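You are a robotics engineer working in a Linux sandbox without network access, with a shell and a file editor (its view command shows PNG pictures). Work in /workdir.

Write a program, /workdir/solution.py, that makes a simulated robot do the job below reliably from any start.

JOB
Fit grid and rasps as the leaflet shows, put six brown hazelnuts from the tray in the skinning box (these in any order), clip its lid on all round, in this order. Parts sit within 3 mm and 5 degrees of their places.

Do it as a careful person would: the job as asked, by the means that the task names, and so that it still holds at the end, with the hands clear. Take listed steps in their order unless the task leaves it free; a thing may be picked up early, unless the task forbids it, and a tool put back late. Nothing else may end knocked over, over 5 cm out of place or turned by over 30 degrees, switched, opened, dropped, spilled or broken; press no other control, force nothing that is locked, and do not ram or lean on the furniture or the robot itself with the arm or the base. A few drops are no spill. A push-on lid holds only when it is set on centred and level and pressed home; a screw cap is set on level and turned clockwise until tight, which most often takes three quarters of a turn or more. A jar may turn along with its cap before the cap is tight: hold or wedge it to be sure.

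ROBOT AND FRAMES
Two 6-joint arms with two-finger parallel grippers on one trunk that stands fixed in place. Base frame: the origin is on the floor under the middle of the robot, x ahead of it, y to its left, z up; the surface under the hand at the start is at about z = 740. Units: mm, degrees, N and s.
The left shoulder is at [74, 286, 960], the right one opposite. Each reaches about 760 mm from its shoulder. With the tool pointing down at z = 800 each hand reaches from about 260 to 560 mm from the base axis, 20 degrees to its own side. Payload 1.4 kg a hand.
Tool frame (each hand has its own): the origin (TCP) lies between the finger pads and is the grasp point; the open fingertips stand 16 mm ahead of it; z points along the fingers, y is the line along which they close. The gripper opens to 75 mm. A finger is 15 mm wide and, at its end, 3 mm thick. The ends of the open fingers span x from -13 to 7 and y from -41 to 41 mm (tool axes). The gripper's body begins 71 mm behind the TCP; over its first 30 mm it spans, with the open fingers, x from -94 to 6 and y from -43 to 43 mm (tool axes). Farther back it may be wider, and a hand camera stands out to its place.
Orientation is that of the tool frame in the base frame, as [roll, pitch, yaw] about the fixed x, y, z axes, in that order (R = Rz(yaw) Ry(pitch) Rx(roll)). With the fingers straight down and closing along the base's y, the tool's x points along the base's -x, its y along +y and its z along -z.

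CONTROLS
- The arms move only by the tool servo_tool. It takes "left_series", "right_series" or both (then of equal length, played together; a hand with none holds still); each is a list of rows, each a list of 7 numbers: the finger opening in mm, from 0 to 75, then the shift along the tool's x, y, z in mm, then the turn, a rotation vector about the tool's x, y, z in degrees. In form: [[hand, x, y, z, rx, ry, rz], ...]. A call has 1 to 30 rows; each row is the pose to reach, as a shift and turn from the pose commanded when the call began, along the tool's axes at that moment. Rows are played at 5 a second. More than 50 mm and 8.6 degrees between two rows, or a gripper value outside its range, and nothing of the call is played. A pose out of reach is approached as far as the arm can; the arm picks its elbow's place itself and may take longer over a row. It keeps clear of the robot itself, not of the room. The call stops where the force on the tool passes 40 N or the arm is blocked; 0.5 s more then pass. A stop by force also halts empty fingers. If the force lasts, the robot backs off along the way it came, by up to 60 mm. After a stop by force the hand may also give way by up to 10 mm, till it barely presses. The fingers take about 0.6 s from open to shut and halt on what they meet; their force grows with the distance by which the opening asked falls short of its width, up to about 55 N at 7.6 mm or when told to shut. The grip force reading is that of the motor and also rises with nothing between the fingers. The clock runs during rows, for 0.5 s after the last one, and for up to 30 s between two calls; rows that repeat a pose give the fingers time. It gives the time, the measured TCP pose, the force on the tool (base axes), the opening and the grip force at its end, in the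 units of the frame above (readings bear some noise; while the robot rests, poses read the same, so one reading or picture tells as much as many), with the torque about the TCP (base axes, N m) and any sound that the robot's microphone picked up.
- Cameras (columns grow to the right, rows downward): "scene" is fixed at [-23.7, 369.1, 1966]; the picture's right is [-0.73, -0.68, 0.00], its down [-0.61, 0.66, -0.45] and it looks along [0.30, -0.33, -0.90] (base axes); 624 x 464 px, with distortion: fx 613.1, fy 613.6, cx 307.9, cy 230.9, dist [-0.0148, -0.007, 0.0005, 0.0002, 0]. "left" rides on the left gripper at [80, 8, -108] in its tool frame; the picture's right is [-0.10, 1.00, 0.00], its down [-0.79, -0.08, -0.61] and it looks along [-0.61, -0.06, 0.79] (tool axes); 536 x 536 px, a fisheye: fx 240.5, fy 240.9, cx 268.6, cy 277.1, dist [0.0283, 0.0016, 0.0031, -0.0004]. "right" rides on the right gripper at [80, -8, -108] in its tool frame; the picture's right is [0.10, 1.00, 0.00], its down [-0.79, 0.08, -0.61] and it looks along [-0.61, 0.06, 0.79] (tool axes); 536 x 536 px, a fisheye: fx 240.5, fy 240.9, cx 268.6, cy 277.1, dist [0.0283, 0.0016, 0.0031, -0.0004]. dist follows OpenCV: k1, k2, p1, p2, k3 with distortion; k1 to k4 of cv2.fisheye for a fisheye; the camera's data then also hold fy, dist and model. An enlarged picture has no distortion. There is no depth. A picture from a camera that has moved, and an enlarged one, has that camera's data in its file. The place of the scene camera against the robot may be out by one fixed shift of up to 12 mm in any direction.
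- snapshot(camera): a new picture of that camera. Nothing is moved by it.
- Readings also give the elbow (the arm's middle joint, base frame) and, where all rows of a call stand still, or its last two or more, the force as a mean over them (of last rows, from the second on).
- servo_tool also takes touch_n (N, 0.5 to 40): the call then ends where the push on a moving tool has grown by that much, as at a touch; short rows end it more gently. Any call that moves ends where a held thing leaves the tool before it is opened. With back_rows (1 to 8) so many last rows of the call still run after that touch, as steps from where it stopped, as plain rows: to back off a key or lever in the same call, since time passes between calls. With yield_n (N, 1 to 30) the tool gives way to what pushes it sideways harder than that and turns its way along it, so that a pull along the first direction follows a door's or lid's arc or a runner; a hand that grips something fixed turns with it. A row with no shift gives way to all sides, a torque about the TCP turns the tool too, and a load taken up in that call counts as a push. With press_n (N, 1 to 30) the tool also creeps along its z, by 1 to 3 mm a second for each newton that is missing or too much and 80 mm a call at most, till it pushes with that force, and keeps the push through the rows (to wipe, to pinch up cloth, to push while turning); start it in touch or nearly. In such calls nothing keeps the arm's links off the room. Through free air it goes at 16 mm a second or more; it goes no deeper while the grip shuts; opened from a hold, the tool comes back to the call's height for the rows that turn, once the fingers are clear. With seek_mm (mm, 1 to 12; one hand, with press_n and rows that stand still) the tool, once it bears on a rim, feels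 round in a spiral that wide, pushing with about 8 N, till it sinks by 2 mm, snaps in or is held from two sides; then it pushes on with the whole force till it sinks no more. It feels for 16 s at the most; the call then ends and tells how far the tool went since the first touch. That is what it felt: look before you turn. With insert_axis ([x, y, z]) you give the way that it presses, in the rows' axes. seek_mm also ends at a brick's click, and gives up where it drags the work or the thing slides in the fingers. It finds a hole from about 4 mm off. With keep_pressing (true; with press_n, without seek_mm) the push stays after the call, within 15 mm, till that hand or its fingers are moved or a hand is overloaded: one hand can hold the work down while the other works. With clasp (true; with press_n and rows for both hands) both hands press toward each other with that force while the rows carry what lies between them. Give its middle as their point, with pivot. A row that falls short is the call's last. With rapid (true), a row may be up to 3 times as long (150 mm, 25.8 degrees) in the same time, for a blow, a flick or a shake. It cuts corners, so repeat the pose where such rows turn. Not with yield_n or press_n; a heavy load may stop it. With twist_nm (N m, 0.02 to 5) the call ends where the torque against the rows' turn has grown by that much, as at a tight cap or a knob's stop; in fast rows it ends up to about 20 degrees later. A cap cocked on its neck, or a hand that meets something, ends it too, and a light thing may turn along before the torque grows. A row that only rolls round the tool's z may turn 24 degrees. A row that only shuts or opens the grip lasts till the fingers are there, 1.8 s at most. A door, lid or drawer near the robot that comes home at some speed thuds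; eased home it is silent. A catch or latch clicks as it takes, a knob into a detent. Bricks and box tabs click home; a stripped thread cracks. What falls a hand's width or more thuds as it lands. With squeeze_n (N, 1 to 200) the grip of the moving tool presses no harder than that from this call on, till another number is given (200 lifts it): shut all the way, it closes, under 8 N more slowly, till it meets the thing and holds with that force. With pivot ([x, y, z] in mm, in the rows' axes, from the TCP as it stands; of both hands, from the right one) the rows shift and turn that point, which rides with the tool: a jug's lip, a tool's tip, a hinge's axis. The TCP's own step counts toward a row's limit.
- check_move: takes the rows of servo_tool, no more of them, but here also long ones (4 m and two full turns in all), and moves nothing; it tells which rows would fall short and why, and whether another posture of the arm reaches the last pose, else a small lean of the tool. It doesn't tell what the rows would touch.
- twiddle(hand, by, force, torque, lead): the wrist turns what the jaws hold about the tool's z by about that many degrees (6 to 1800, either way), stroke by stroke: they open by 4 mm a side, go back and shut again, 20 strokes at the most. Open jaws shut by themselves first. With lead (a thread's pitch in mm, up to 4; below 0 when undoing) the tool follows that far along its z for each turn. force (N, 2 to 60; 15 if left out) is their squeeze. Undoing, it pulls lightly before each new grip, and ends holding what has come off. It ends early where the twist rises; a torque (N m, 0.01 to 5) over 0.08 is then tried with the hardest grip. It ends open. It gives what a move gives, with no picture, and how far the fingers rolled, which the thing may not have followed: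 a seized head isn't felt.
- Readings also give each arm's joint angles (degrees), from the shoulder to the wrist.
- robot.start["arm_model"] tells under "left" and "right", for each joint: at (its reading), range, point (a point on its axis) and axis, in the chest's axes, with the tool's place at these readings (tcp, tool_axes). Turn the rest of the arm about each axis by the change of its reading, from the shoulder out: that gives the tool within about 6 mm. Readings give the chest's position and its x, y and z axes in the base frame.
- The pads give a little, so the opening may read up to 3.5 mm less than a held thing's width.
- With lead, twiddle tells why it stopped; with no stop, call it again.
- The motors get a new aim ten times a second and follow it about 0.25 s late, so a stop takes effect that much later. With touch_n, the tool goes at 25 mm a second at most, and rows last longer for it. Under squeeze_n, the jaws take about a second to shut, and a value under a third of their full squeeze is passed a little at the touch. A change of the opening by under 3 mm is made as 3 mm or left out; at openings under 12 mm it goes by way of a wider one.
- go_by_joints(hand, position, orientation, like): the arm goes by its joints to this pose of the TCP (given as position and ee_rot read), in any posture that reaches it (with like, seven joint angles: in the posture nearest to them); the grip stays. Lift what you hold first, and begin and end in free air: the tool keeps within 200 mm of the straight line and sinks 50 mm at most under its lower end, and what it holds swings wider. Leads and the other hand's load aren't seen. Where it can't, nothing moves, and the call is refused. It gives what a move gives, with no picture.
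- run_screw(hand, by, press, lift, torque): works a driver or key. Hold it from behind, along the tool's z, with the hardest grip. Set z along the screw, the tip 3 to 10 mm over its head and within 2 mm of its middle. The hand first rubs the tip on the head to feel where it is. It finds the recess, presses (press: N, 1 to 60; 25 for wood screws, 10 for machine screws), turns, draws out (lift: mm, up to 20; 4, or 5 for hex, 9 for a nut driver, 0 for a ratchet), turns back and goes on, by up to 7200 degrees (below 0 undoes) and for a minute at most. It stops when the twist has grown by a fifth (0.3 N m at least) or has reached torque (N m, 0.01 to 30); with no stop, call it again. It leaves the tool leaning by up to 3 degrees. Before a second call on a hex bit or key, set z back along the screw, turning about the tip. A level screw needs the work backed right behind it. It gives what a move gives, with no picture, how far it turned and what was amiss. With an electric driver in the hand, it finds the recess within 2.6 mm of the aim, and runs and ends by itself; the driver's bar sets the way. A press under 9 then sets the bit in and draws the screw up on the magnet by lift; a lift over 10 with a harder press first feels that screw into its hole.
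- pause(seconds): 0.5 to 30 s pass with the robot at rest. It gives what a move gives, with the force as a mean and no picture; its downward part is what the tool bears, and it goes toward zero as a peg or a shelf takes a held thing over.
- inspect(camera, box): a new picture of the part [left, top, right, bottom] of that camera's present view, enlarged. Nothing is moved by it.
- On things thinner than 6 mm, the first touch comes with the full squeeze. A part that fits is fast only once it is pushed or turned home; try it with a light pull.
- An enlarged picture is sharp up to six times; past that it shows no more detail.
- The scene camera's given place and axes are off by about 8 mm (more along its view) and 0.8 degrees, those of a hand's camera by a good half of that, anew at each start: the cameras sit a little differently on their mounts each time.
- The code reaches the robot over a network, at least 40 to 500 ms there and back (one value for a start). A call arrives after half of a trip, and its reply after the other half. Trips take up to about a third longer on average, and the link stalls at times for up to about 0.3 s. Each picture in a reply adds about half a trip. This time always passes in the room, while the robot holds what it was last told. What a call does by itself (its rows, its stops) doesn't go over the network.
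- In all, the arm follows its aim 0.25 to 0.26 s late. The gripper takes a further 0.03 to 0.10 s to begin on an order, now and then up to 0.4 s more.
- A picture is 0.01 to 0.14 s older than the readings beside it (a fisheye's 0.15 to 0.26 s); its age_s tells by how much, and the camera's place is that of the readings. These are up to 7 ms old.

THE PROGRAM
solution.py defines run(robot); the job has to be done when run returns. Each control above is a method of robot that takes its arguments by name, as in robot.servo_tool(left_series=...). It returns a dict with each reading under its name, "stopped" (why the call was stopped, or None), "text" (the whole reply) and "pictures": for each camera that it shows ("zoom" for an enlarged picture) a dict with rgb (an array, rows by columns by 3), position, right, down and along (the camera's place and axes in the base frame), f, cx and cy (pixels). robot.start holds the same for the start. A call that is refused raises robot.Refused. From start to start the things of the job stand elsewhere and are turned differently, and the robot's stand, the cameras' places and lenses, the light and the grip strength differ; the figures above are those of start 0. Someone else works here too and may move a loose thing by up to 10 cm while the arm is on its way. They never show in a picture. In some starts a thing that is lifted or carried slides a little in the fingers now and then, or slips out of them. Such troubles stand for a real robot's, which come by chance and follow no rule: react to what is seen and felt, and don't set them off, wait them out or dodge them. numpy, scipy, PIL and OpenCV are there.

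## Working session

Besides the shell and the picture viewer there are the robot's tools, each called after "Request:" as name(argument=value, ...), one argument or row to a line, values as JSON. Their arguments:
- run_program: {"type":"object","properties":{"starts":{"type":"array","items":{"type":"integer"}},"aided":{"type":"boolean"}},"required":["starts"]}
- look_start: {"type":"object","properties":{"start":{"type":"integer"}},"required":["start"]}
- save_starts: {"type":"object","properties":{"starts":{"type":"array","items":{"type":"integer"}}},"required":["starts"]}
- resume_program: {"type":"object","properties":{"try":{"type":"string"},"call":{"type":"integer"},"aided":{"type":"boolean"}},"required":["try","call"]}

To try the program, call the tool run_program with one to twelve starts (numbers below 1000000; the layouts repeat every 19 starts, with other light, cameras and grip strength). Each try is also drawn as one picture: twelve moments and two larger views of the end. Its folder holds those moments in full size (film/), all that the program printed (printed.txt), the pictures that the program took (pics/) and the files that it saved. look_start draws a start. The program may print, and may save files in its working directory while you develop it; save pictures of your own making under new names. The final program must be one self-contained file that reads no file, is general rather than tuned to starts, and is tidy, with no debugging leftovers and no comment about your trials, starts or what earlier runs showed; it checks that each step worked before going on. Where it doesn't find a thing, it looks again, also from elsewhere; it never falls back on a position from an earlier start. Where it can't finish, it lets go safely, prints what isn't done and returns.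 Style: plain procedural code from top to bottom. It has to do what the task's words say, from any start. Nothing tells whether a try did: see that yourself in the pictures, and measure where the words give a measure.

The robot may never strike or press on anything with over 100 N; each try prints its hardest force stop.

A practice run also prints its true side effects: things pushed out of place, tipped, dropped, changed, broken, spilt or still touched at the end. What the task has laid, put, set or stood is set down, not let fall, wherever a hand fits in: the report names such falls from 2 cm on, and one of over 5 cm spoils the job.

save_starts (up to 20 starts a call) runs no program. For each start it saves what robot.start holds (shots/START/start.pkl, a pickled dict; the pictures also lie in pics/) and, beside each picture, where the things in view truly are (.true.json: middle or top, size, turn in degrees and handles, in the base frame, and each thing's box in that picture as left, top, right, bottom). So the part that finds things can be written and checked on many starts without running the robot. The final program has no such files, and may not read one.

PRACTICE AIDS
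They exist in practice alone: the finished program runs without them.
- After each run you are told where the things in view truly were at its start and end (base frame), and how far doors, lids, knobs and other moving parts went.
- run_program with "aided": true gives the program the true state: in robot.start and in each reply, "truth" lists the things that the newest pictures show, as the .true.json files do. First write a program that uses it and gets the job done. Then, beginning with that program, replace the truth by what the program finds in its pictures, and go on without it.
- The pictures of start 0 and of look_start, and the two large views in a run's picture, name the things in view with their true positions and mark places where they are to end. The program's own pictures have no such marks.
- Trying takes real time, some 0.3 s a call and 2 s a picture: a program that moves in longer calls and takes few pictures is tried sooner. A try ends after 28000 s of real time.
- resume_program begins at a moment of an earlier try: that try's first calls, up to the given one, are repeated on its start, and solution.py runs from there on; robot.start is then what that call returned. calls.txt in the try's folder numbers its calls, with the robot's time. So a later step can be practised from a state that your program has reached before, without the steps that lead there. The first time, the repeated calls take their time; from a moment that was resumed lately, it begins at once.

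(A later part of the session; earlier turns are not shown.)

View /workdir/v/m0.png

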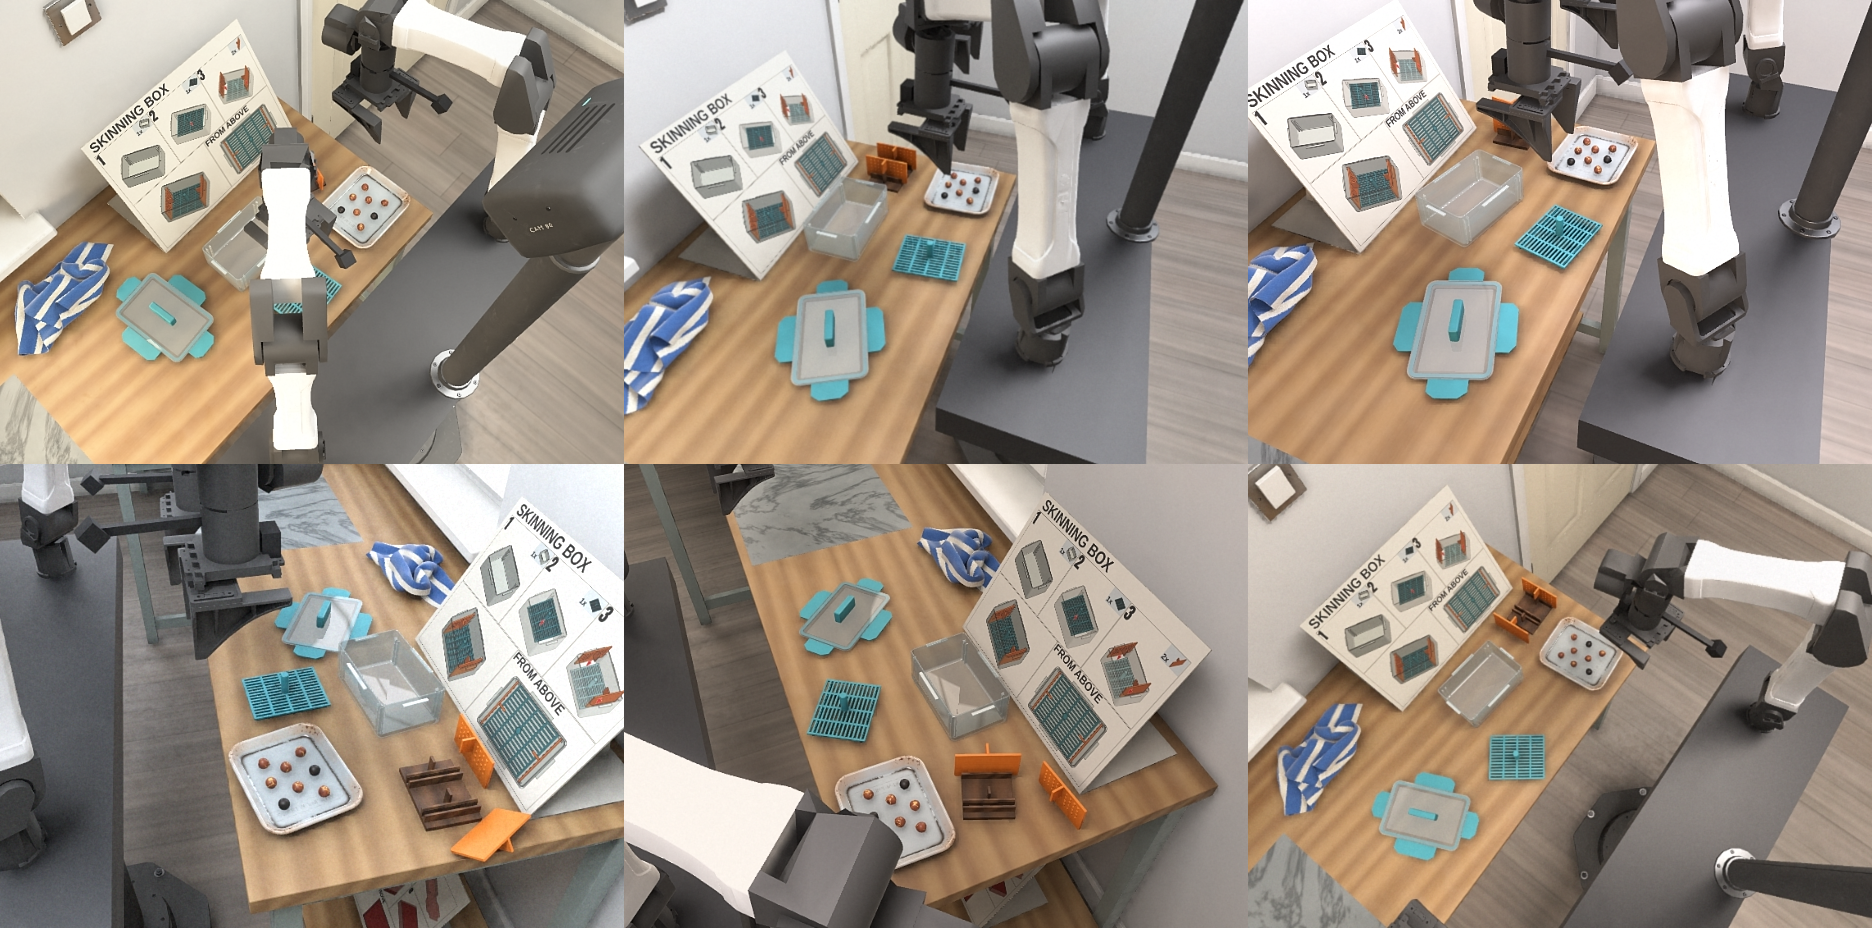

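View /workdir/v/m6.png

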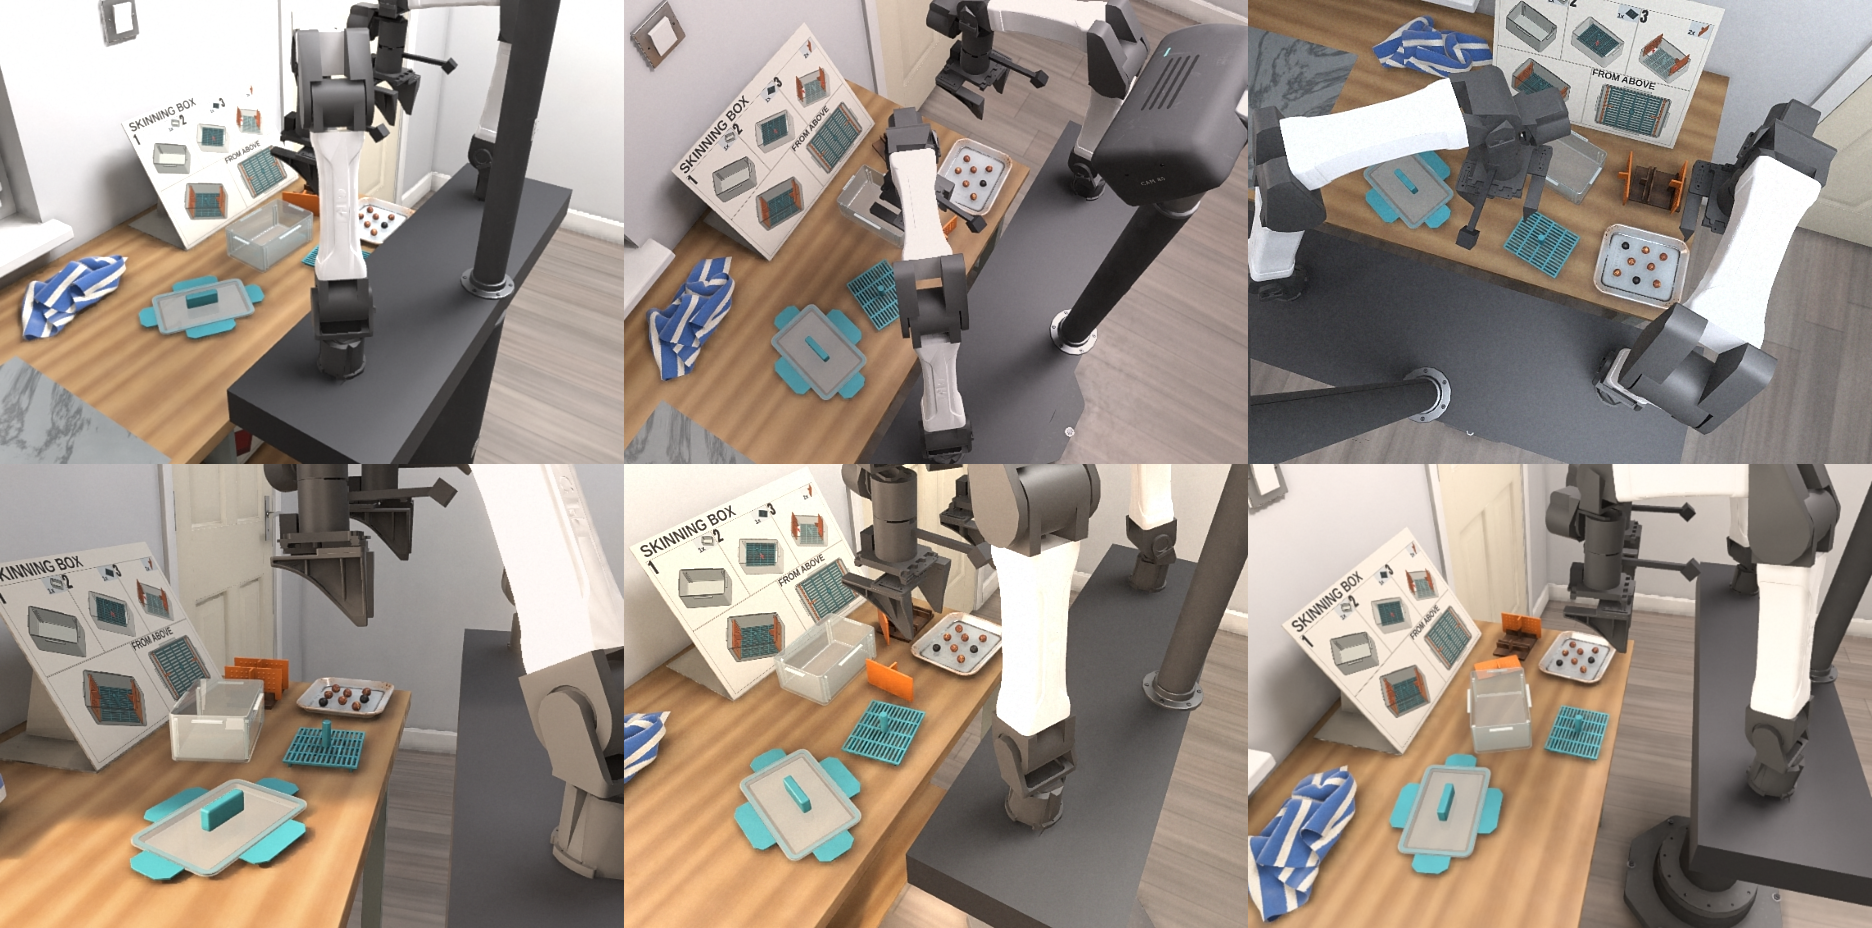

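View /workdir/v/m12.png

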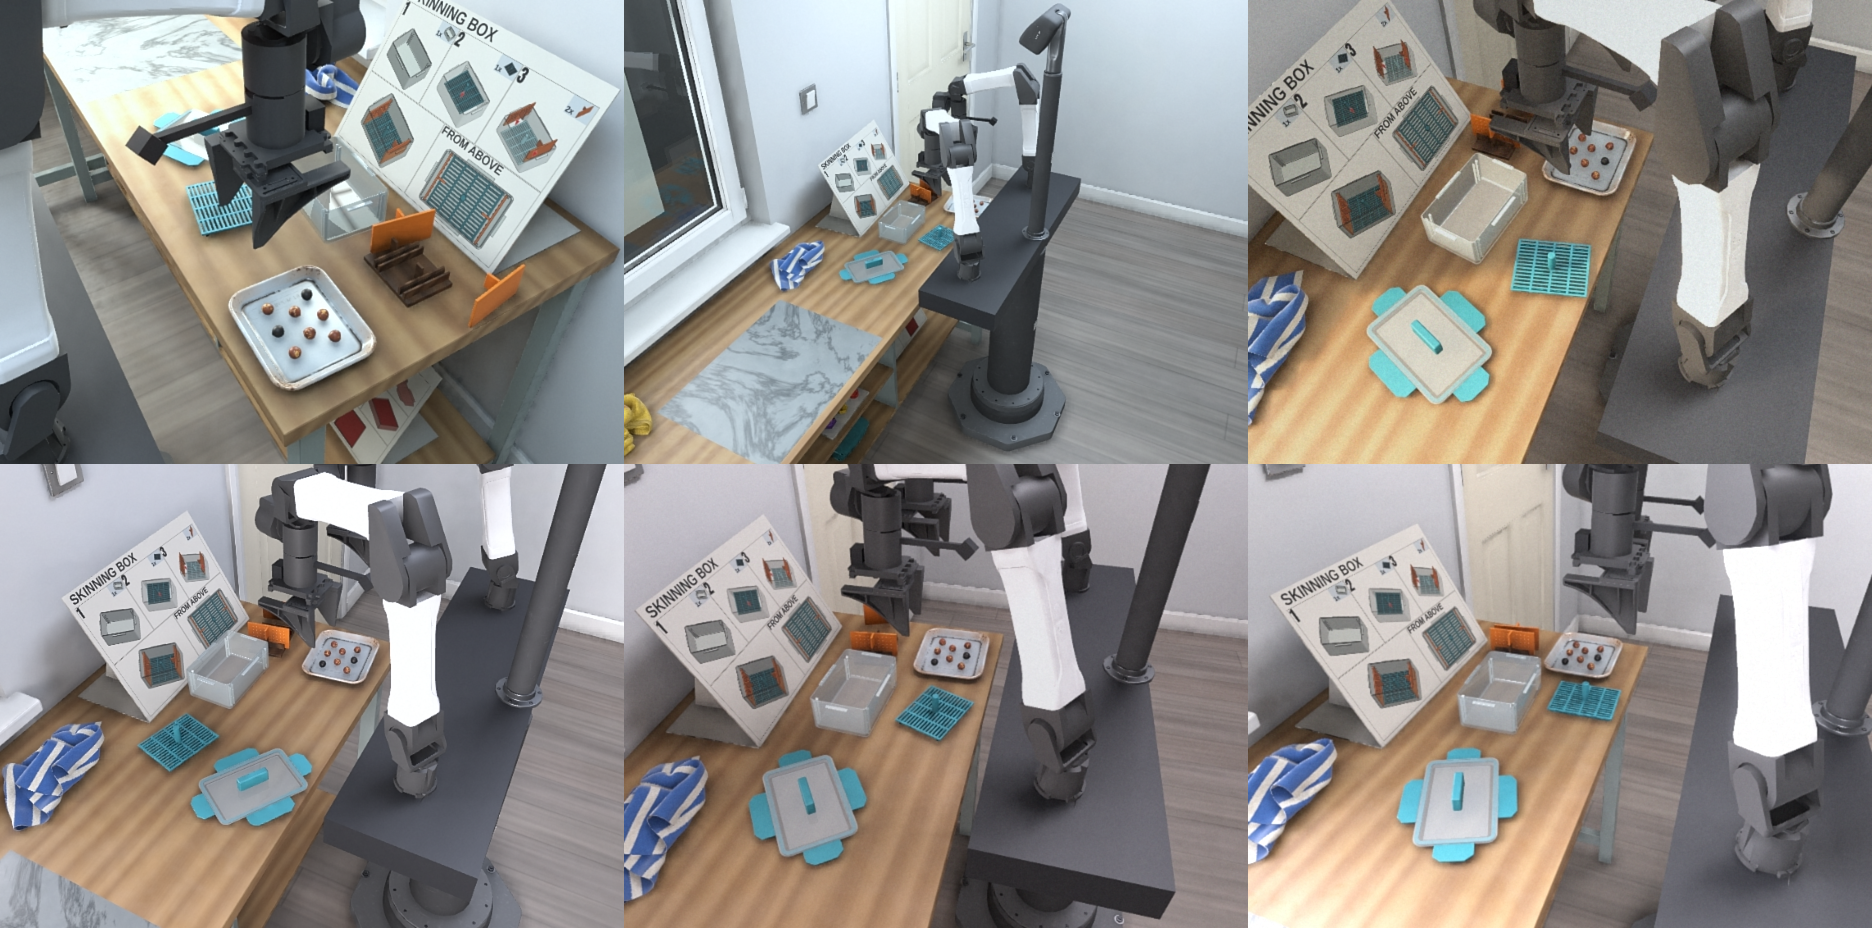

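```bash
cd /workdir; cat > solution.py <<'E'
import numpy as np, pickle
from PIL import Image
def run(robot):
    s=robot.start
    print(s.keys())
    for t in s['truth']: print(t)
    k=0
    for cam,box in [('scene',[340,0,620,280]),('scene',[420,50,520,150]),('scene',[480,80,600,200]),('scene',[410,140,530,260]),('scene',[350,90,430,170]),('scene',[350,195,470,315]),('scene',[450,250,540,340]),('scene',[290,130,410,250])]:
        r=robot.inspect(camera=cam,box=box)
        if k==0: print(r['text'], {a:(b if a!='rgb' else b.shape) for a,b in r['pictures']['zoom'].items()}, r.keys())
        k+=1
    r=robot.snapshot(camera='right'); print(r['text'],r['pictures'].keys())
    r=robot.servo_tool(left_series=[[75,0,0,-20,0,0,0]]); print(r['text'],r['pictures'].keys())
    r=robot.check_move(left_series=[[75,0,0,-20,0,0,0],[75,-500,0,0,0,0,0]]); print(r)
    r=robot.pause(seconds=0.5); print(r['text'])
E
```

```text
(no output)
```

Request:
run_program(
  starts=[12],
  aided=true,
)

```text
start 12: the program ran to its end; ended at 8 s after 12 calls; force stops 0; side effects: none; picture: runs/002_start12/film.png
truly, at the start (base frame, mm): skinning box middle [572.0, -30.0, 775.0], turned 85.0 degrees; grid middle [417.0, 54.0, 764.0], turned -101.0 degrees; rasp plate middle [607.0, -163.0, 776.0], turned -100.0 degrees; rasp plate middle [640.0, -326.0, 768.0], turned -82.0 degrees; brown hazelnut middle [401.0, -205.0, 749.0], turned -66.0 degrees; skinning box inside top [572.0, -30.0, 755.0], turned 85.0 degrees; brown hazelnut middle [371.0, -179.0, 749.0], turned 122.0 degrees; brown hazelnut middle [424.0, -266.0, 749.0], turned 149.0 degrees; brown hazelnut middle [430.0, -229.0, 749.0], turned -103.0 degrees; brown hazelnut middle [368.0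, -262.0, 749.0], turned 14.0 degrees; brown hazelnut middle [398.0, -244.0, 749.0], turned 125.0 degrees; skinning box lid middle [476.0, 251.0, 757.0], turned 116.0 degrees; burnt hazelnut middle [364.0, -221.0, 749.0], turned 176.0 degrees; tray middle [396.0, -225.0, 748.0], turned -92.0 degrees; burnt hazelnut middle [430.0, -187.0, 749.0], turned -119.0 degrees; skinning box right clip middle [431.0, 344.0, 746.0], turned to 0.0 degrees (shut 0.0, open 90.0)
truly, at the end (base frame, mm): skinning box middle [572.0, -30.0, 775.0], turned 85.0 degrees; grid middle [417.0, 54.0, 764.0], turned -101.0 degrees; rasp plate middle [607.0, -163.0, 776.0], turned -100.0 degrees; rasp plate middle [640.0, -326.0, 768.0], turned -82.0 degrees; brown hazelnut middle [401.0, -205.0, 749.0], turned -66.0 degrees; skinning box inside top [572.0, -30.0, 755.0], turned 85.0 degrees; brown hazelnut middle [371.0, -179.0, 749.0], turned 122.0 degrees; brown hazelnut middle [424.0, -266.0, 749.0], turned 149.0 degrees; brown hazelnut middle [430.0, -229.0, 749.0], turned -103.0 degrees; brown hazelnut middle [368.0, -262.0, 749.0], turned 14.0 degrees; brown hazelnut middle [398.0, -244.0, 749.0], turned 125.0 degrees; skinning box lid middle [476.0, 251.0, 757.0], turned 116.0 degrees; burnt hazelnut middle [364.0, -221.0, 749.0], turned 176.0 degrees; tray middle [396.0, -225.0, 748.0], turned -92.0 degrees; burnt hazelnut middle [430.0, -187.0, 749.0], turned -119.0 degrees; skinning box right clip middle [431.0, 344.0, 746.0], turned to 0.0 degrees (shut 0.0, open 90.0)
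truly, parts that move: skinning box right clip turns from 0 (shut) to 90 (open) degrees: 0 at the start, 0 to 0 on the way, 0 at the end
5.0, 749.0], 'size': [17.0, 16.0, 16.0], 'yaw': -66.0, 'tilt': 26, 'foot_top_z': [738.0, 760.0]}, {'name': 'skinning box inside', 'top': [572.0, -30.0, 755.0], 'size': [136.0, 104.0], 'yaw': 85.0}, {'name': 'brown hazelnut', 'centre': [371.0, -179.0, 749.0], 'size': [17.0, 16.0, 16.0], 'yaw': 122.0, 'tilt': 26, 'foot_top_z': [738.0, 760.0]}, {'name': 'brown hazelnut', 'centre': [424.0, -266.0, 749.0], 'size': [17.0, 16.0, 16.0], 'yaw': 149.0, 'tilt': 26, 'foot_top_z': [738.0, 760.0]}, {'name': 'brown hazelnut', 'centre': [430.0, -229.0, 749.0], 'size': [17.0, 16.0, 16.0], 'yaw': -103.0, 'tilt': 26, 'foot_top_z': [738.0, 760.0]}, {'name': 'brown hazelnut', 'centre': [368.0, -262.0, 749.0], 'size': [17.0, 16.0, 16.0], 'yaw': 14.0, 'tilt': 26, 'foot_top_z': [737.0, 760.0]}, {'name': 'brown hazelnut', 'centre': [398.0, -244.0, 749.0], 'size': [17.0, 16.0, 16.0], 'yaw': 125.0, 'tilt': 26, 'foot_top_z': [738.0, 760.0]}, {'name': 'skinning box lid', 'centre': [476.0, 251.0, 757.0], 'size': [179.0, 119.0, 34.0], 'yaw': 116.0, 'tilt': 0, 'foot_top_z': [740.0, 774.0]}, {'name': 'burnt hazelnut', 'centre': [364.0, -221.0, 749.0], 'size': [17.0, 16.0, 16.0], 'yaw': 176.0, 'tilt': 26, 'foot_top_z': [737.0, 760.0]}, {'name': 'tray', 'centre': [396.0, -225.0, 748.0], 'size': [180.0, 150.0, 16.0], 'yaw': -92.0, 'tilt': 0, 'foot_top_z': [740.0, 756.0]}, {'name': 'burnt hazelnut', 'centre': [430.0, -187.0, 749.0], 'size': [17.0, 16.0, 16.0], 'yaw': -119.0, 'tilt': 26, 'foot_top_z': [738.0, 760.0]}, {'name': 'skinning box right clip', 'centre': [431.0, 344.0, 746.0], 'handles': [[427.0, 353.0, 746.0]], 'moves': 'turns', 'axis': [-0.9, -0.43, 0.0], 'pivot':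 [436.0, 334.0, 746.0], 'now': 0.0, 'shut_open': [0.0, 90.0]}], 'pictures': {}}
t: 7.9
left_position: [296.7, 405.0, 990.1]
left_ee_rot: [179.2, -0.2, -179.9]
left_ft_force: [0.3, -0.1, -0.4]
left_mean force: [-0.17, 0.1, -0.86]
left_wrist_torque: [-0.02, 0.0, -0.02]
left_finger_gap: 75.0
left_grip_force: 0.1
left_joint angles: [-20.1, 5.9, 0.0, 96.1, 77.9, 90.8, -20.0]
left_elbow: [104.2, 316.0, 1222.8]
right_position: [326.4, -222.3, 975.1]
right_ee_rot: [179.7, 0.0, 179.9]
right_ft_force: [0.8, -0.1, 0.0]
right_mean force: [-0.01, -0.33, -0.3]
right_wrist_torque: [-0.02, 0.05, 0.02]
right_finger_gap: 75.0
right_grip_force: 0.1
right_joint angles: [13.9, 10.3, 0.0, 94.5, 75.1, 89.7, 14.0]
right_elbow: [124.9, -284.0, 1220.2]
chest position: [0.0, 0.0, 959.9]
chest axes: [[1.0, 0.0, 0.0], [0.0, 1.0, 0.0], [0.0, 0.0, 1.0]]
```

```bash
cd /workdir; ls -R runs | head -60; cut -c1-700 runs/002_start12/printed.txt | grep -v "^{'name" | head -90; cat runs/002_start12/calls.txt; cat > mont.py <<'E'
import sys,numpy as np
from PIL import Image,ImageDraw
def mont(files,out,cols=3,size=600):
    ims=[Image.open(f).convert('RGB') if isinstance(f,str) else Image.fromarray(f) for f in files]
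    rows=(len(ims)+cols-1)//cols
    h=max(int(i.height*size/max(i.size)) for i in ims)
    M=Image.new('RGB',(cols*size,rows*h))
    for k,i in enumerate(ims):
        s=size/max(i.size); i=i.resize((int(i.width*s),int(i.height*s)),Image.LANCZOS)
        if isinstance(files[k],str): ImageDraw.Draw(i).text((3,3),'/'.join(files[k].split('/')[-3:]),fill=(255,0,255))
        M.paste(i,((k%cols)*size,(k//cols)*h))
    M.save(out)
if __name__=='__main__':
    mont(sys.argv[4:],sys.argv[1],int(sys.argv[2]),int(sys.argv[3]))
E
python3 mont.py v/a.png 4 480 runs/002_start12/pics/*zoom*.png
```

```text
runs:
002_start12

runs/002_start12:
calls.txt
film
film.png
pics
printed.txt
solution.py

runs/002_start12/film:
00_0s.png
01_0s.png
02_0s.png
03_6s.png
04_6s.png
05_6s.png
06_6s.png
07_6s.png
08_6s.png
09_8s.png
10_8s.png
11_8s.png

runs/002_start12/pics:
000_left.json
000_left.png
000_right.json
000_right.png
000_scene.json
000_scene.png
001_zoom.json
001_zoom.png
002_zoom.json
002_zoom.png
003_zoom.json
003_zoom.png
004_zoom.json
004_zoom.png
005_zoom.json
005_zoom.png
006_zoom.json
006_zoom.png
007_zoom.json
007_zoom.png
008_zoom.json
008_zoom.png
009_right.json
009_right.png
dict_keys(['stopped', 'text', 't', 'left_position', 'left_ee_rot', 'left_ft_force', 'left_wrist_torque', 'left_finger_gap', 'left_grip_force', 'left_joint angles', 'left_elbow', 'right_position', 'right_ee_rot', 'right_ft_force', 'right_wrist_torque', 'right_finger_gap', 'right_grip_force', 'right_joint angles', 'right_elbow', 'chest position', 'chest axes', 'truth', 'pictures', 'arm_model'])
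1.63 times; it has an f, cx and cy of its own {'position': array([ 137. , -675.9, 1409.4]), 'right': array([ 0.857 , -0.5152,  0.    ]), 'down': array([-0.3498, -0.5819, -0.7342]), 'along': array([ 0.3783,  0.6293, -0.6789]), 'f': 997.8, 'cx': 99.9, 'cy': 378.3, 'age_s': 0.111, 'rgb': (458, 624, 3)} dict_keys(['stopped', 'text', '1.63 times; it has an f, cx and cy of its own', 'truth', 'pictures'])
taken dict_keys(['right'])
t: 6.1
left_position: [296.6, 404.8, 990.2]
left_ee_rot: [179.3, -0.2, -179.9]
left_ft_force: [-0.2, 0.7, -1.5]
left_wrist_torque: [0.01, -0.03, 0.03]
left_finger_gap: 75.0
left_grip_force: 0.0
left_joint angles: [-20.1, 5.9, 0.0, 96.1, 77.9, 90.8, -20.0]
left_elbow: [104.2, 316.0, 1222.8]
right_position: [326.4, -222.3, 975.1]
right_ee_rot: [179.7, 0.0, 179.9]
right_ft_force: [0.3, -0.2, -0.1]
right_wrist_torque: [0.01, 0.01, 0.01]
right_finger_gap: 75.0
right_grip_force: 0.1
right_joint angles: [13.9, 10.3, 0.0, 94.5, 75.1, 89.7, 14.0]
right_elbow: [124.9, -284.0, 1220.2]
left joints allow a turn about the tool's z of: [100.0, -150.0]
chest position: [0.0, 0.0, 959.9]
chest axes: [[1.0, 0.0, 0.0], [0.0, 1.0, 0.0], [0.0, 0.0, 1.0]] dict_keys([])
{'stopped': None, 'text': 'left hand would fall short: row 2 (row 2: joint 4 at its end (1 is at the shoulder); short by 410.0 mm and 0.0 degrees; no clear posture reaches the last pose from here)', 'left hand would fall short': 'row 2 (row 2: joint 4 at its end (1 is at the shoulder); short by 410.0 mm and 0.0 degrees; no clear posture reaches the last pose from here)', 'truth': [{'name': 'skinning box', 'centre': [572.0, -30.0, 775.0], 'size': [181.0, 121.0, 70.0], 'yaw': 85.0, 'tilt': 0, 'foot_top_z': [740.0, 810.0]}, {'name': 'grid', 'centre': [417.0, 54.0, 764.0], 'size': [126.0, 101.0, 48.0], 'yaw': -101.0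, 'tilt': 0, 'foot_top_z': [740.0, 788.0]}, {'name': 'rasp plate', 'centre': [607
t: 7.9
left_position: [296.7, 405.0, 990.1]
left_ee_rot: [179.2, -0.2, -179.9]
left_ft_force: [0.3, -0.1, -0.4]
left_mean force: [-0.17, 0.1, -0.86]
left_wrist_torque: [-0.02, 0.0, -0.02]
left_finger_gap: 75.0
left_grip_force: 0.1
left_joint angles: [-20.1, 5.9, 0.0, 96.1, 77.9, 90.8, -20.0]
left_elbow: [104.2, 316.0, 1222.8]
right_position: [326.4, -222.3, 975.1]
right_ee_rot: [179.7, 0.0, 179.9]
right_ft_force: [0.8, -0.1, 0.0]
right_mean force: [-0.01, -0.33, -0.3]
right_wrist_torque: [-0.02, 0.05, 0.02]
right_finger_gap: 75.0
right_grip_force: 0.1
right_joint angles: [13.9, 10.3, 0.0, 94.5, 75.1, 89.7, 14.0]
right_elbow: [124.9, -284.0, 1220.2]
chest position: [0.0, 0.0, 959.9]
chest axes: [[1.0, 0.0, 0.0], [0.0, 1.0, 0.0], [0.0, 0.0, 1.0]]
1 0.2 s inspect
2 0.8 s inspect
3 1.4 s inspect
4 1.9 s inspect
5 2.5 s inspect
6 3.1 s inspect
7 3.7 s inspect
8 4.3 s inspect
9 4.8 s snapshot
10 6.1 s servo_tool
11 6.5 s check_move
12 7.9 s pause
```

View /workdir/v/a.png

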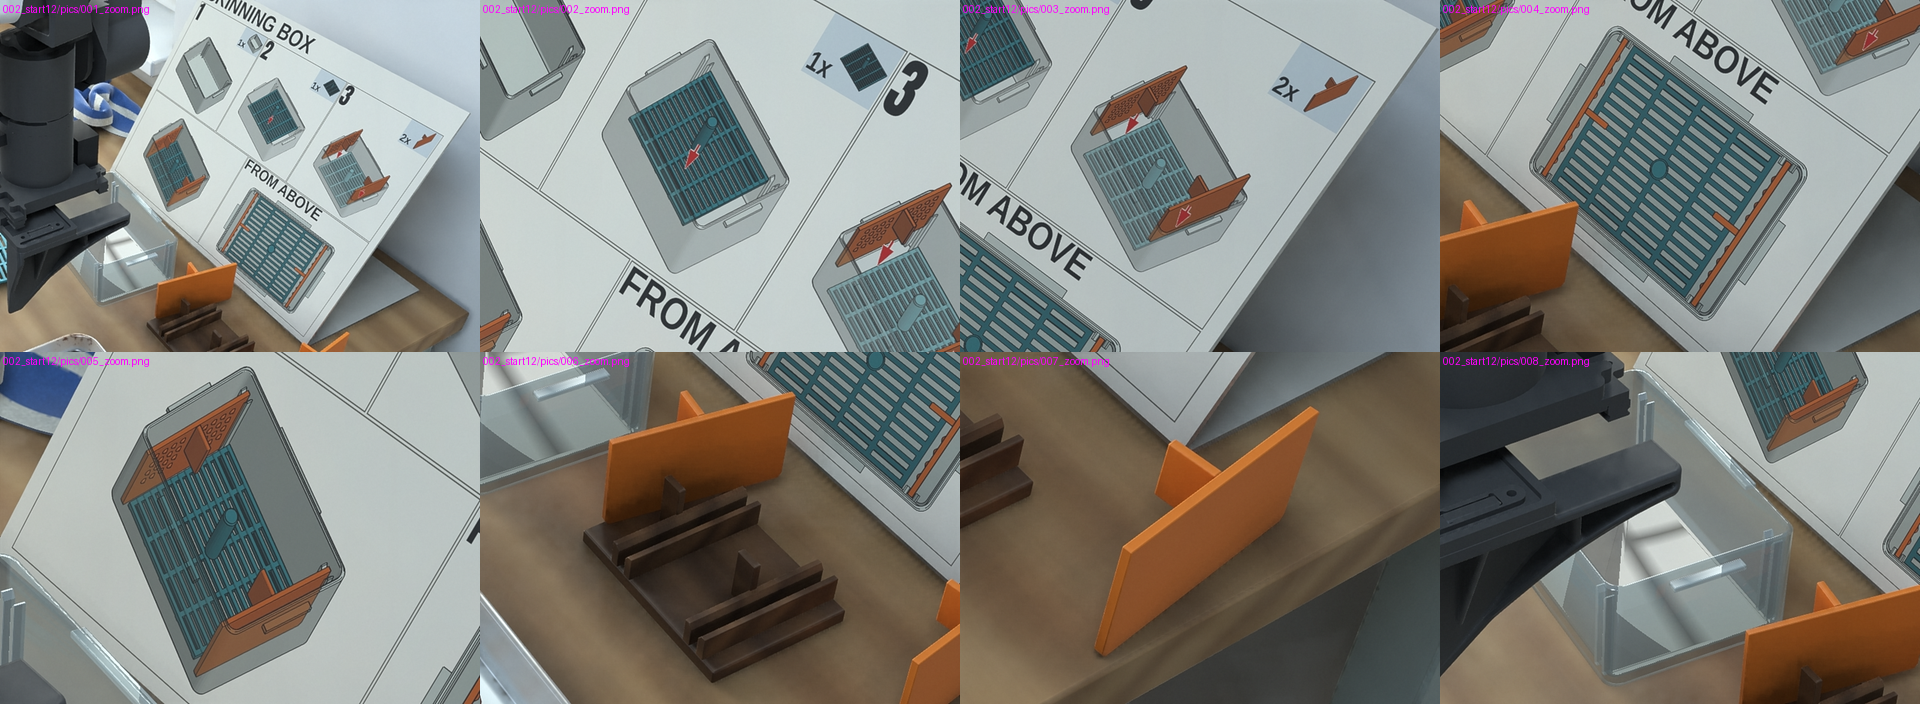

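View /workdir/runs/002_start12/film.png

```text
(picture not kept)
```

```bash
cd /workdir; mkdir -p dev; cat > dev/k.py <<'E'
import pickle,numpy as np
from scipy.spatial.transform import Rotation as Rot
np.set_printoptions(precision=3,suppress=True,linewidth=150)
def chain(m,q):
    T=np.eye(4);P=[];A=[]
    for i in range(7):
        p=np.array(m['point'][i]);a=np.array(m['axis'][i])
        P.append(T[:3,:3]@p+T[:3,3]);A.append(T[:3,:3]@a)
        if i==2: continue
        R=Rot.from_rotvec(a/np.linalg.norm(a)*np.radians(q[i]-m['at'][i])).as_matrix()
        S=np.eye(4);S[:3,:3]=R;S[:3,3]=p-R@p
        T=T@S
    M=np.eye(4);M[:3,:3]=np.array(m['tool_axes']).T;M[:3,3]=m['tcp']
    return np.array(P),np.array(A),T@M
for s in [0,4]:
  d=pickle.load(open(f'shots/{s}/start.pkl','rb'))
  for h in ['left','right']:
    P,A,T=chain(d['arm_model'][h],[0,0,0,90,90,90,0])
    print(h);print(np.hstack([P,A]));print(T)
E
python3 dev/k.py
```

```text
left
[[ 60.    300.    -40.9     0.      0.     -1.   ]
 [ 80.014 300.027   0.     -0.      1.      0.   ]
 [ 80.014 300.027   0.      0.      0.      0.   ]
 [ 79.934 299.986 263.989  -0.      1.      0.   ]
 [325.035 299.975 323.999  -0.      1.      0.   ]
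 [364.478 299.955 249.999   1.      0.      0.   ]
 [324.98  299.97  214.698  -0.     -0.      1.   ]]
[[ -1.      0.      0.    281.05 ]
 [  0.      1.      0.    299.998]
 [ -0.      0.     -1.     83.771]
 [  0.      0.      0.      1.   ]]
right
[[  60.    -300.     -40.9      0.       0.       1.   ]
 [  80.024 -299.939    0.       0.       1.       0.   ]
 [  80.024 -299.939    0.       0.       0.       0.   ]
 [  79.993 -299.952  263.971    0.       1.      -0.   ]
 [ 325.011 -299.991  324.001    0.       1.       0.   ]
 [ 364.503 -300.064  250.024   -1.       0.      -0.   ]
 [ 324.994 -300.023  214.698    0.       0.      -1.   ]]
[[  -1.       0.       0.     281.037]
 [   0.       1.       0.    -300.011]
 [  -0.       0.      -1.      83.647]
 [   0.       0.       0.       1.   ]]
left
[[ 60.    300.    -40.9     0.      0.     -1.   ]
 [ 79.981 299.989   0.     -0.      1.      0.   ]
 [ 79.981 299.989   0.      0.      0.      0.   ]
 [ 79.998 299.956 263.961  -0.      1.      0.   ]
 [325.043 299.935 323.957  -0.      1.      0.   ]
 [364.467 299.967 249.988   1.      0.     -0.   ]
 [325.035 299.944 214.654   0.      0.      1.   ]]
[[ -1.     -0.     -0.    281.038]
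 [ -0.      1.     -0.    299.935]
 [  0.     -0.     -1.     83.707]
 [  0.      0.      0.      1.   ]]
right
[[  60.    -300.     -40.9      0.       0.       1.   ]
 [  80.011 -299.947    0.      -0.       1.       0.   ]
 [  80.011 -299.947    0.       0.       0.       0.   ]
 [  79.97  -299.961  263.979   -0.       1.       0.   ]
 [ 325.004 -299.969  324.032   -0.       1.       0.   ]
 [ 364.433 -300.004  250.037   -1.      -0.       0.   ]
 [ 324.977 -299.941  214.726   -0.       0.      -1.   ]]
[[  -1.      -0.      -0.     280.947]
 [  -0.       1.       0.    -299.953]
 [   0.       0.      -1.      83.687]
 [   0.       0.       0.       1.   ]]
```

```bash
cd /workdir; cat > dev/base.py <<'E'
import pickle
import numpy as np
import cv2
from scipy.spatial.transform import Rotation as Rot
np.set_printoptions(precision=2,suppress=True,linewidth=170)
SIDE={'left':1.0,'right':-1.0}
DOWN=np.diag([-1.0,1.0,-1.0])
def rx(a): return Rot.from_euler('x',a,degrees=True).as_matrix()
def ry(a): return Rot.from_euler('y',a,degrees=True).as_matrix()
def rz(a): return Rot.from_euler('z',a,degrees=True).as_matrix()
def pose(p=(0,0,0),R=np.eye(3)):
    T=np.eye(4);T[:3,:3]=R;T[:3,3]=p;return T
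inv=np.linalg.inv
def rotvec(R): return Rot.from_matrix(R).as_rotvec(degrees=True)
def turn(v): return Rot.from_rotvec(v,degrees=True).as_matrix()
def fk(h,q):
    R=rz(q[0])
    a2=q[1];a4=a2+q[2]-90;a5=a4+q[3]-90
    p=np.array([20,0,0])+ry(a2)@[0,0,264]+ry(a4)@[245,0,60]+ry(a5)@[0,0,-74]
    Rt=R@ry(a5)@rx(q[4])@rz(q[5])@DOWN
    return pose(np.array([60,300*SIDE[h],960])+R@p+Rt@[44,0,166.3],Rt)
def ik(h,T):
    w=T[:3,3]-T[:3,:3]@[44,0,166.3]-[60,300*SIDE[h],960]
    q1=np.degrees(np.arctan2(w[1],w[0]))
    a5,q6,q7=Rot.from_matrix(rz(-q1)@T[:3,:3]@DOWN).as_euler('YXZ',degrees=True)
    p=rz(-q1)@w-[20,0,0]-ry(a5)@[0,0,-74]
    d=np.hypot(p[0],p[2]);L=np.hypot(245,60)
    if d>264+L: return None
    q2=np.degrees(np.arctan2(p[0],p[2])-np.arccos((264**2+d*d-L*L)/(2*264*d)))
    q4=180-np.degrees(np.arccos((264**2+L*L-d*d)/(2*264*L)))+np.degrees(np.arctan2(60,245))
    return np.array([q1,q2,q4,a5+180-q2-q4,q6,q7])
S={}
LOG=[]
def note(r):
    for h in SIDE:
        if h+'_position' in r:
            S[h,'T']=pose(r[h+'_position'],Rot.from_euler('xyz',r[h+'_ee_rot'],degrees=True).as_matrix())
            j=r[h+'_joint angles'];s=SIDE[h]
            S[h,'q']=np.array([-s*j[0],j[1],j[3],j[4],s*(j[5]-90),s*j[6]])
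            S[h,'F']=np.array(r[h+'_ft_force']);S[h,'gap']=r[h+'_finger_gap']
    if 'truth' in r: S['truth']=r['truth']
    return r
def begin(robot):
    S['robot']=robot;note(robot.start)
    for h in SIDE: S[h,'cmd']=S[h,'T'].copy();S[h,'open']=min(75,S[h,'gap'])
def play(h,poses,gap=None,**kw):
    if gap is not None: S[h,'open']=gap
    C=S[h,'cmd'];rows=[]
    for T in poses:
        D=inv(C)@T;rows.append([float(S[h,'open']),*map(float,D[:3,3]),*map(float,rotvec(D[:3,:3]))])
    r=note(S['robot'].servo_tool(**{h+'_series':rows},**kw))
    S[h,'cmd']=poses[-1].copy() if not r['stopped'] else S[h,'T'].copy()
    if r['stopped']: print('STOP',h,r['stopped'])
    return r
def line(A,B,step=40,ang=8):
    v=rotvec(B[:3,:3]@A[:3,:3].T);d=B[:3,3]-A[:3,3]
    n=int(max(1,np.ceil(np.linalg.norm(d)/step),np.ceil(np.linalg.norm(v)/ang)))
    return [pose(A[:3,3]+d*k/n,turn(v*k/n)@A[:3,:3]) for k in range(1,n+1)]
def move(h,T,gap=None,step=40,rest=1,**kw):
    P=line(S[h,'cmd'],T,step)+[T]*rest
    for i in range(0,len(P),30):
        r=play(h,P[i:i+30],gap,**kw)
        if r['stopped']: break
    return r
def camT(p): return pose(p['position'],Rot.from_matrix(np.array([p['right'],p['down'],p['along']]).T).as_matrix())
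def proj(p,X,T=None):
    T=camT(p) if T is None else T
    c=(np.atleast_2d(X)-T[:3,3])@T[:3,:3]
    if p.get('model')=='fisheye':
        r=np.hypot(c[:,0],c[:,1])+1e-9;t=np.arctan2(r,c[:,2]);k=p['dist']
        xy=c[:,:2]*(t*(1+k[0]*t**2+k[1]*t**4+k[2]*t**6+k[3]*t**8)/r)[:,None]
    else:
        xy=c[:,:2]/c[:,2:]
        if p.get('model')=='radial':
            k=p['dist'];x,y=xy.T;r2=x*x+y*y;g=1+k[0]*r2+k[1]*r2*r2+k[4]*r2**3
            xy=np.c_[x*g+2*k[2]*x*y+k[3]*(r2+2*x*x),y*g+k[2]*(r2+2*y*y)+2*k[3]*x*y]
    return xy*[p['f'],p.get('fy',p['f'])]+[p['cx'],p['cy']]
def keep(tag,cam,p,box=None):
    LOG.append(dict(tag=tag,cam=cam,pic=p,box=box,truth=S.get('truth'),**{h+k:S[h,k] for h in SIDE for k in ('T','q','gap','cmd')}))
    pickle.dump(LOG[-1],open(f'log{len(LOG):03d}.pkl','wb'))
    return p
def snap(cam,tag=''):
    return keep(tag,cam,note(S['robot'].snapshot(camera=cam))['pictures'][cam])
def zoom(cam,box,tag=''):
    return keep(tag,cam,note(S['robot'].inspect(camera=cam,box=[int(round(b)) for b in box]))['pictures']['zoom'],box)
def zoom_at(cam,X,rad,tag=''):
    p0=S['robot'].start['pictures'][cam];T=camT(p0)
    if cam!='scene':
        st=S['robot'].start
        T=S[cam,'T']@inv(pose(st[cam+'_position'],Rot.from_euler('xyz',st[cam+'_ee_rot'],degrees=True).as_matrix()))@T
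    u=proj(p0,X,T)[0];w=p0['f']*np.arctan(rad/np.linalg.norm(np.array(X)-T[:3,3]))
    H,W=p0['rgb'].shape[:2]
    u=np.clip(u,w,[W-w,H-w])
    return zoom(cam,[u[0]-w,u[1]-w,u[0]+w,u[1]+w],tag)
def true(name): return [t for t in S['truth'] if t['name']==name]
E
cat > dev/e1.py <<'E'
def run(robot):
    begin(robot)
    h='right'
    print(fk(h,S[h,'q'])-S[h,'T'], ik(h,S[h,'T'])-S[h,'q'])
    def rep(tag):
        print(tag,'pos err',S[h,'T'][:3,3]-S[h,'cmd'][:3,3],'q err',S[h,'q']-ik(h,S[h,'cmd']),'q',S[h,'q'],'F',S[h,'F'])
    for yaw in [0,30,60,90,120,60,-30,-60,-90,0]:
        move(h,pose([400,-250,900],rz(yaw)@DOWN)); rep(yaw)
        zoom_at('scene',S[h,'T'][:3,3]+[0,0,60],110,'grip')
    for ax in range(3):
        for d in [1,1,1,1,1,1,-1,-1,-1,-1,-1,-1,-1,-1,-1,-1]:
            T=S[h,'cmd'].copy();T[ax,3]+=d;move(h,T,rest=0);rep((ax,d))
    move(h,pose([400,-250,900],rz(60)@DOWN),gap=0,rest=3)
    zoom_at('scene',S[h,'T'][:3,3]+[0,0,30],60,'grip')
    snap(h)
    zoom_at(h,S[h,'T'][:3,3],60,'fingers')
    move(h,pose([400,-250,900],rz(60)@DOWN),gap=30,rest=3)
    zoom_at('scene',S[h,'T'][:3,3]+[0,0,30],60,'grip')
    snap(h)
    zoom_at(h,S[h,'T'][:3,3],60,'fingers')
E
cat dev/base.py dev/e1.py > solution.py
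```

```text
(no output)
```

Request:
run_program(
  starts=[12],
  aided=true,
)

```text
start 12: the program ran to its end; ended at 91 s after 76 calls; force stops 0; side effects: none; picture: runs/003_start12/film.png
truly, at the start (base frame, mm): skinning box middle [572.0, -30.0, 775.0], turned 85.0 degrees; grid middle [417.0, 54.0, 764.0], turned -101.0 degrees; rasp plate middle [607.0, -163.0, 776.0], turned -100.0 degrees; rasp plate middle [640.0, -326.0, 768.0], turned -82.0 degrees; brown hazelnut middle [401.0, -205.0, 749.0], turned -66.0 degrees; skinning box inside top [572.0, -30.0, 755.0], turned 85.0 degrees; brown hazelnut middle [371.0, -179.0, 749.0], turned 122.0 degrees; brown hazelnut middle [424.0, -266.0, 749.0], turned 149.0 degrees; brown hazelnut middle [430.0, -229.0, 749.0], turned -103.0 degrees; brown hazelnut middle [368.0, -262.0, 749.0], turned 14.0 degrees; brown hazelnut middle [398.0, -244.0, 749.0], turned 125.0 degrees; skinning box lid middle [476.0, 251.0, 757.0], turned 116.0 degrees; burnt hazelnut middle [364.0, -221.0, 749.0], turned 176.0 degrees; tray middle [396.0, -225.0, 748.0], turned -92.0 degrees; burnt hazelnut middle [430.0, -187.0, 749.0], turned -119.0 degrees; skinning box right clip middle [431.0, 344.0, 746.0], turned to 0.0 degrees (shut 0.0, open 90.0)
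truly, at the end (base frame, mm): skinning box middle [572.0, -30.0, 775.0], turned 85.0 degrees; grid middle [417.0, 54.0, 764.0], turned -101.0 degrees; rasp plate middle [607.0, -163.0, 776.0], turned -100.0 degrees; rasp plate middle [640.0, -326.0, 768.0], turned -82.0 degrees; brown hazelnut middle [401.0, -205.0, 749.0], turned -66.0 degrees; skinning box inside top [572.0, -30.0, 755.0], turned 85.0 degrees; brown hazelnut middle [371.0, -179.0, 749.0], turned 122.0 degrees; brown hazelnut middle [424.0, -266.0, 749.0], turned 149.0 degrees; brown hazelnut middle [430.0, -229.0, 749.0], turned -103.0 degrees; brown hazelnut middle [368.0, -262.0, 749.0], turned 14.0 degrees; brown hazelnut middle [398.0, -244.0, 749.0], turned 125.0 degrees; skinning box lid middle [476.0, 251.0, 757.0], turned 116.0 degrees; tray middle [396.0, -225.0, 748.0], turned -92.0 degrees; burnt hazelnut middle [364.0, -221.0, 749.0], turned 176.0 degrees; burnt hazelnut middle [430.0, -187.0, 749.0], turned -119.0 degrees; plate rack middle [582.0, -219.0, 759.0], turned -91.0 degrees
truly, parts that move: skinning box right clip turns from 0 (shut) to 90 (open) degrees: 0 at the start, 0 to 0 on the way, 0 at the end
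 0.25  0.23 -0.07  0.04 -0.1  -0.25] q [ 7.6 26.6 90.2 63.4 -0.1 -7.6] F [1.2 0.9 0. ]
(1, -1) pos err [ 0.   0.9 -1.1] q err [ 0.2   0.26 -0.11  0.06 -0.1  -0.2 ] q [ 7.4 26.6 90.2 63.4 -0.1 -7.4] F [1.3 1.  0.3]
(1, -1) pos err [ 0.1  0.7 -1.2] q err [ 0.15  0.29 -0.05  0.07 -0.1  -0.15] q [ 7.2 26.6 90.3 63.4 -0.1 -7.2] F [2.1 1.4 1.2]
(1, -1) pos err [ 0.   1.8 -1.2] q err [ 0.3   0.31 -0.09  0.08 -0.1  -0.3 ] q [ 7.2 26.6 90.3 63.4 -0.1 -7.2] F [2.9 0.7 0.6]
(2, 1) pos err [-0.1  1.8 -1.3] q err [ 0.3   0.26  0.07 -0.13 -0.1  -0.3 ] q [ 7.2 26.5 90.3 63.4 -0.1 -7.2] F [ 1.   0.4 -0.2]
(2, 1) pos err [-0.5  0.9 -2.4] q err [ 0.2   0.31  0.23 -0.24 -0.1  -0.2 ] q [ 7.1 26.5 90.3 63.5 -0.1 -7.1] F [ 0.   0.6 -1.1]
(2, 1) pos err [-0.9  0.4 -3.1] q err [ 0.1   0.26  0.29 -0.25 -0.1  -0.2 ] q [ 7.  26.4 90.2 63.7 -0.1 -7.1] F [-0.2  0.2  0.1]
(2, 1) pos err [-0.5  0.1 -2.3] q err [ 0.1   0.41  0.05 -0.06 -0.1  -0.1 ] q [ 7.  26.5 89.8 64.1 -0.1 -7. ] F [-5.8 -0.2 -2.1]
(2, 1) pos err [-0.3  0.6 -2.4] q err [ 0.1   0.35  0.12 -0.17 -0.1  -0.2 ] q [ 7.  26.4 89.7 64.2 -0.1 -7.1] F [ 0.   0.4 -1.4]
(2, 1) pos err [-0.7  0.3 -2.6] q err [ 0.1   0.3   0.28 -0.18 -0.1  -0.2 ] q [ 7.  26.3 89.7 64.4 -0.1 -7.1] F [ 0.9 -0.3 -1.3]
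(2, -1) pos err [-0.5  0.2 -1.8] q err [ 0.1   0.15  0.22 -0.17 -0.1  -0.2 ] q [ 7.  26.2 89.8 64.2 -0.1 -7.1] F [7.4 1.2 0.4]
(2, -1) pos err [-0.9  0.5 -1.1] q err [ 0.2   0.21  0.05  0.04 -0.1  -0.2 ] q [ 7.1 26.3 89.8 64.2 -0.1 -7.1] F [2.  0.6 0.4]
(2, -1) pos err [-1.1  0.9 -1. ] q err [ 0.2   0.16  0.19  0.05 -0.1  -0.2 ] q [ 7.1 26.3 90.1 64.  -0.1 -7.1] F [ 2.   0.7 -0.6]
(2, -1) pos err [-0.4  1.5 -0.4] q err [ 0.3   0.11  0.03  0.06 -0.1  -0.2 ] q [ 7.2 26.3 90.1 63.8 -0.1 -7.1] F [0.9 0.1 0.2]
(2, -1) pos err [0.3 0.7 0.2] q err [ 0.2   0.06 -0.03 -0.03 -0.1  -0.2 ] q [ 7.1 26.3 90.2 63.5 -0.1 -7.1] F [1.9 0.  1.3]
(2, -1) pos err [0.1 0.8 1.1] q err [ 0.2   0.01 -0.19  0.18 -0.1  -0.2 ] q [ 7.1 26.3 90.2 63.5 -0.1 -7.1] F [1.  0.7 0.4]
(2, -1) pos err [1.  0.2 1.3] q err [ 0.1  -0.04 -0.35  0.19 -0.1  -0.1 ] q [ 7.  26.3 90.2 63.3 -0.1 -7. ] F [0.1 0.5 0.6]
(2, -1) pos err [0.8 0.8 1.9] q err [ 0.2  -0.09 -0.41  0.2  -0.1  -0.1 ] q [ 7.1 26.3 90.3 63.1 -0.1 -7. ] F [2.2 0.3 1.8]
(2, -1) pos err [0.4 1.2 1.6] q err [ 0.2  -0.14 -0.17  0.21 -0.1  -0.1 ] q [ 7.1 26.3 90.7 62.9 -0.1 -7. ] F [ 3.3  0.4 -0.2]
(2, -1) pos err [0.3 0.3 1.7] q err [ 0.1  -0.19 -0.22  0.22 -0.1  -0.1 ] q [ 7.  26.3 90.8 62.7 -0.1 -7. ] F [0.1 0.8 0.4]
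```

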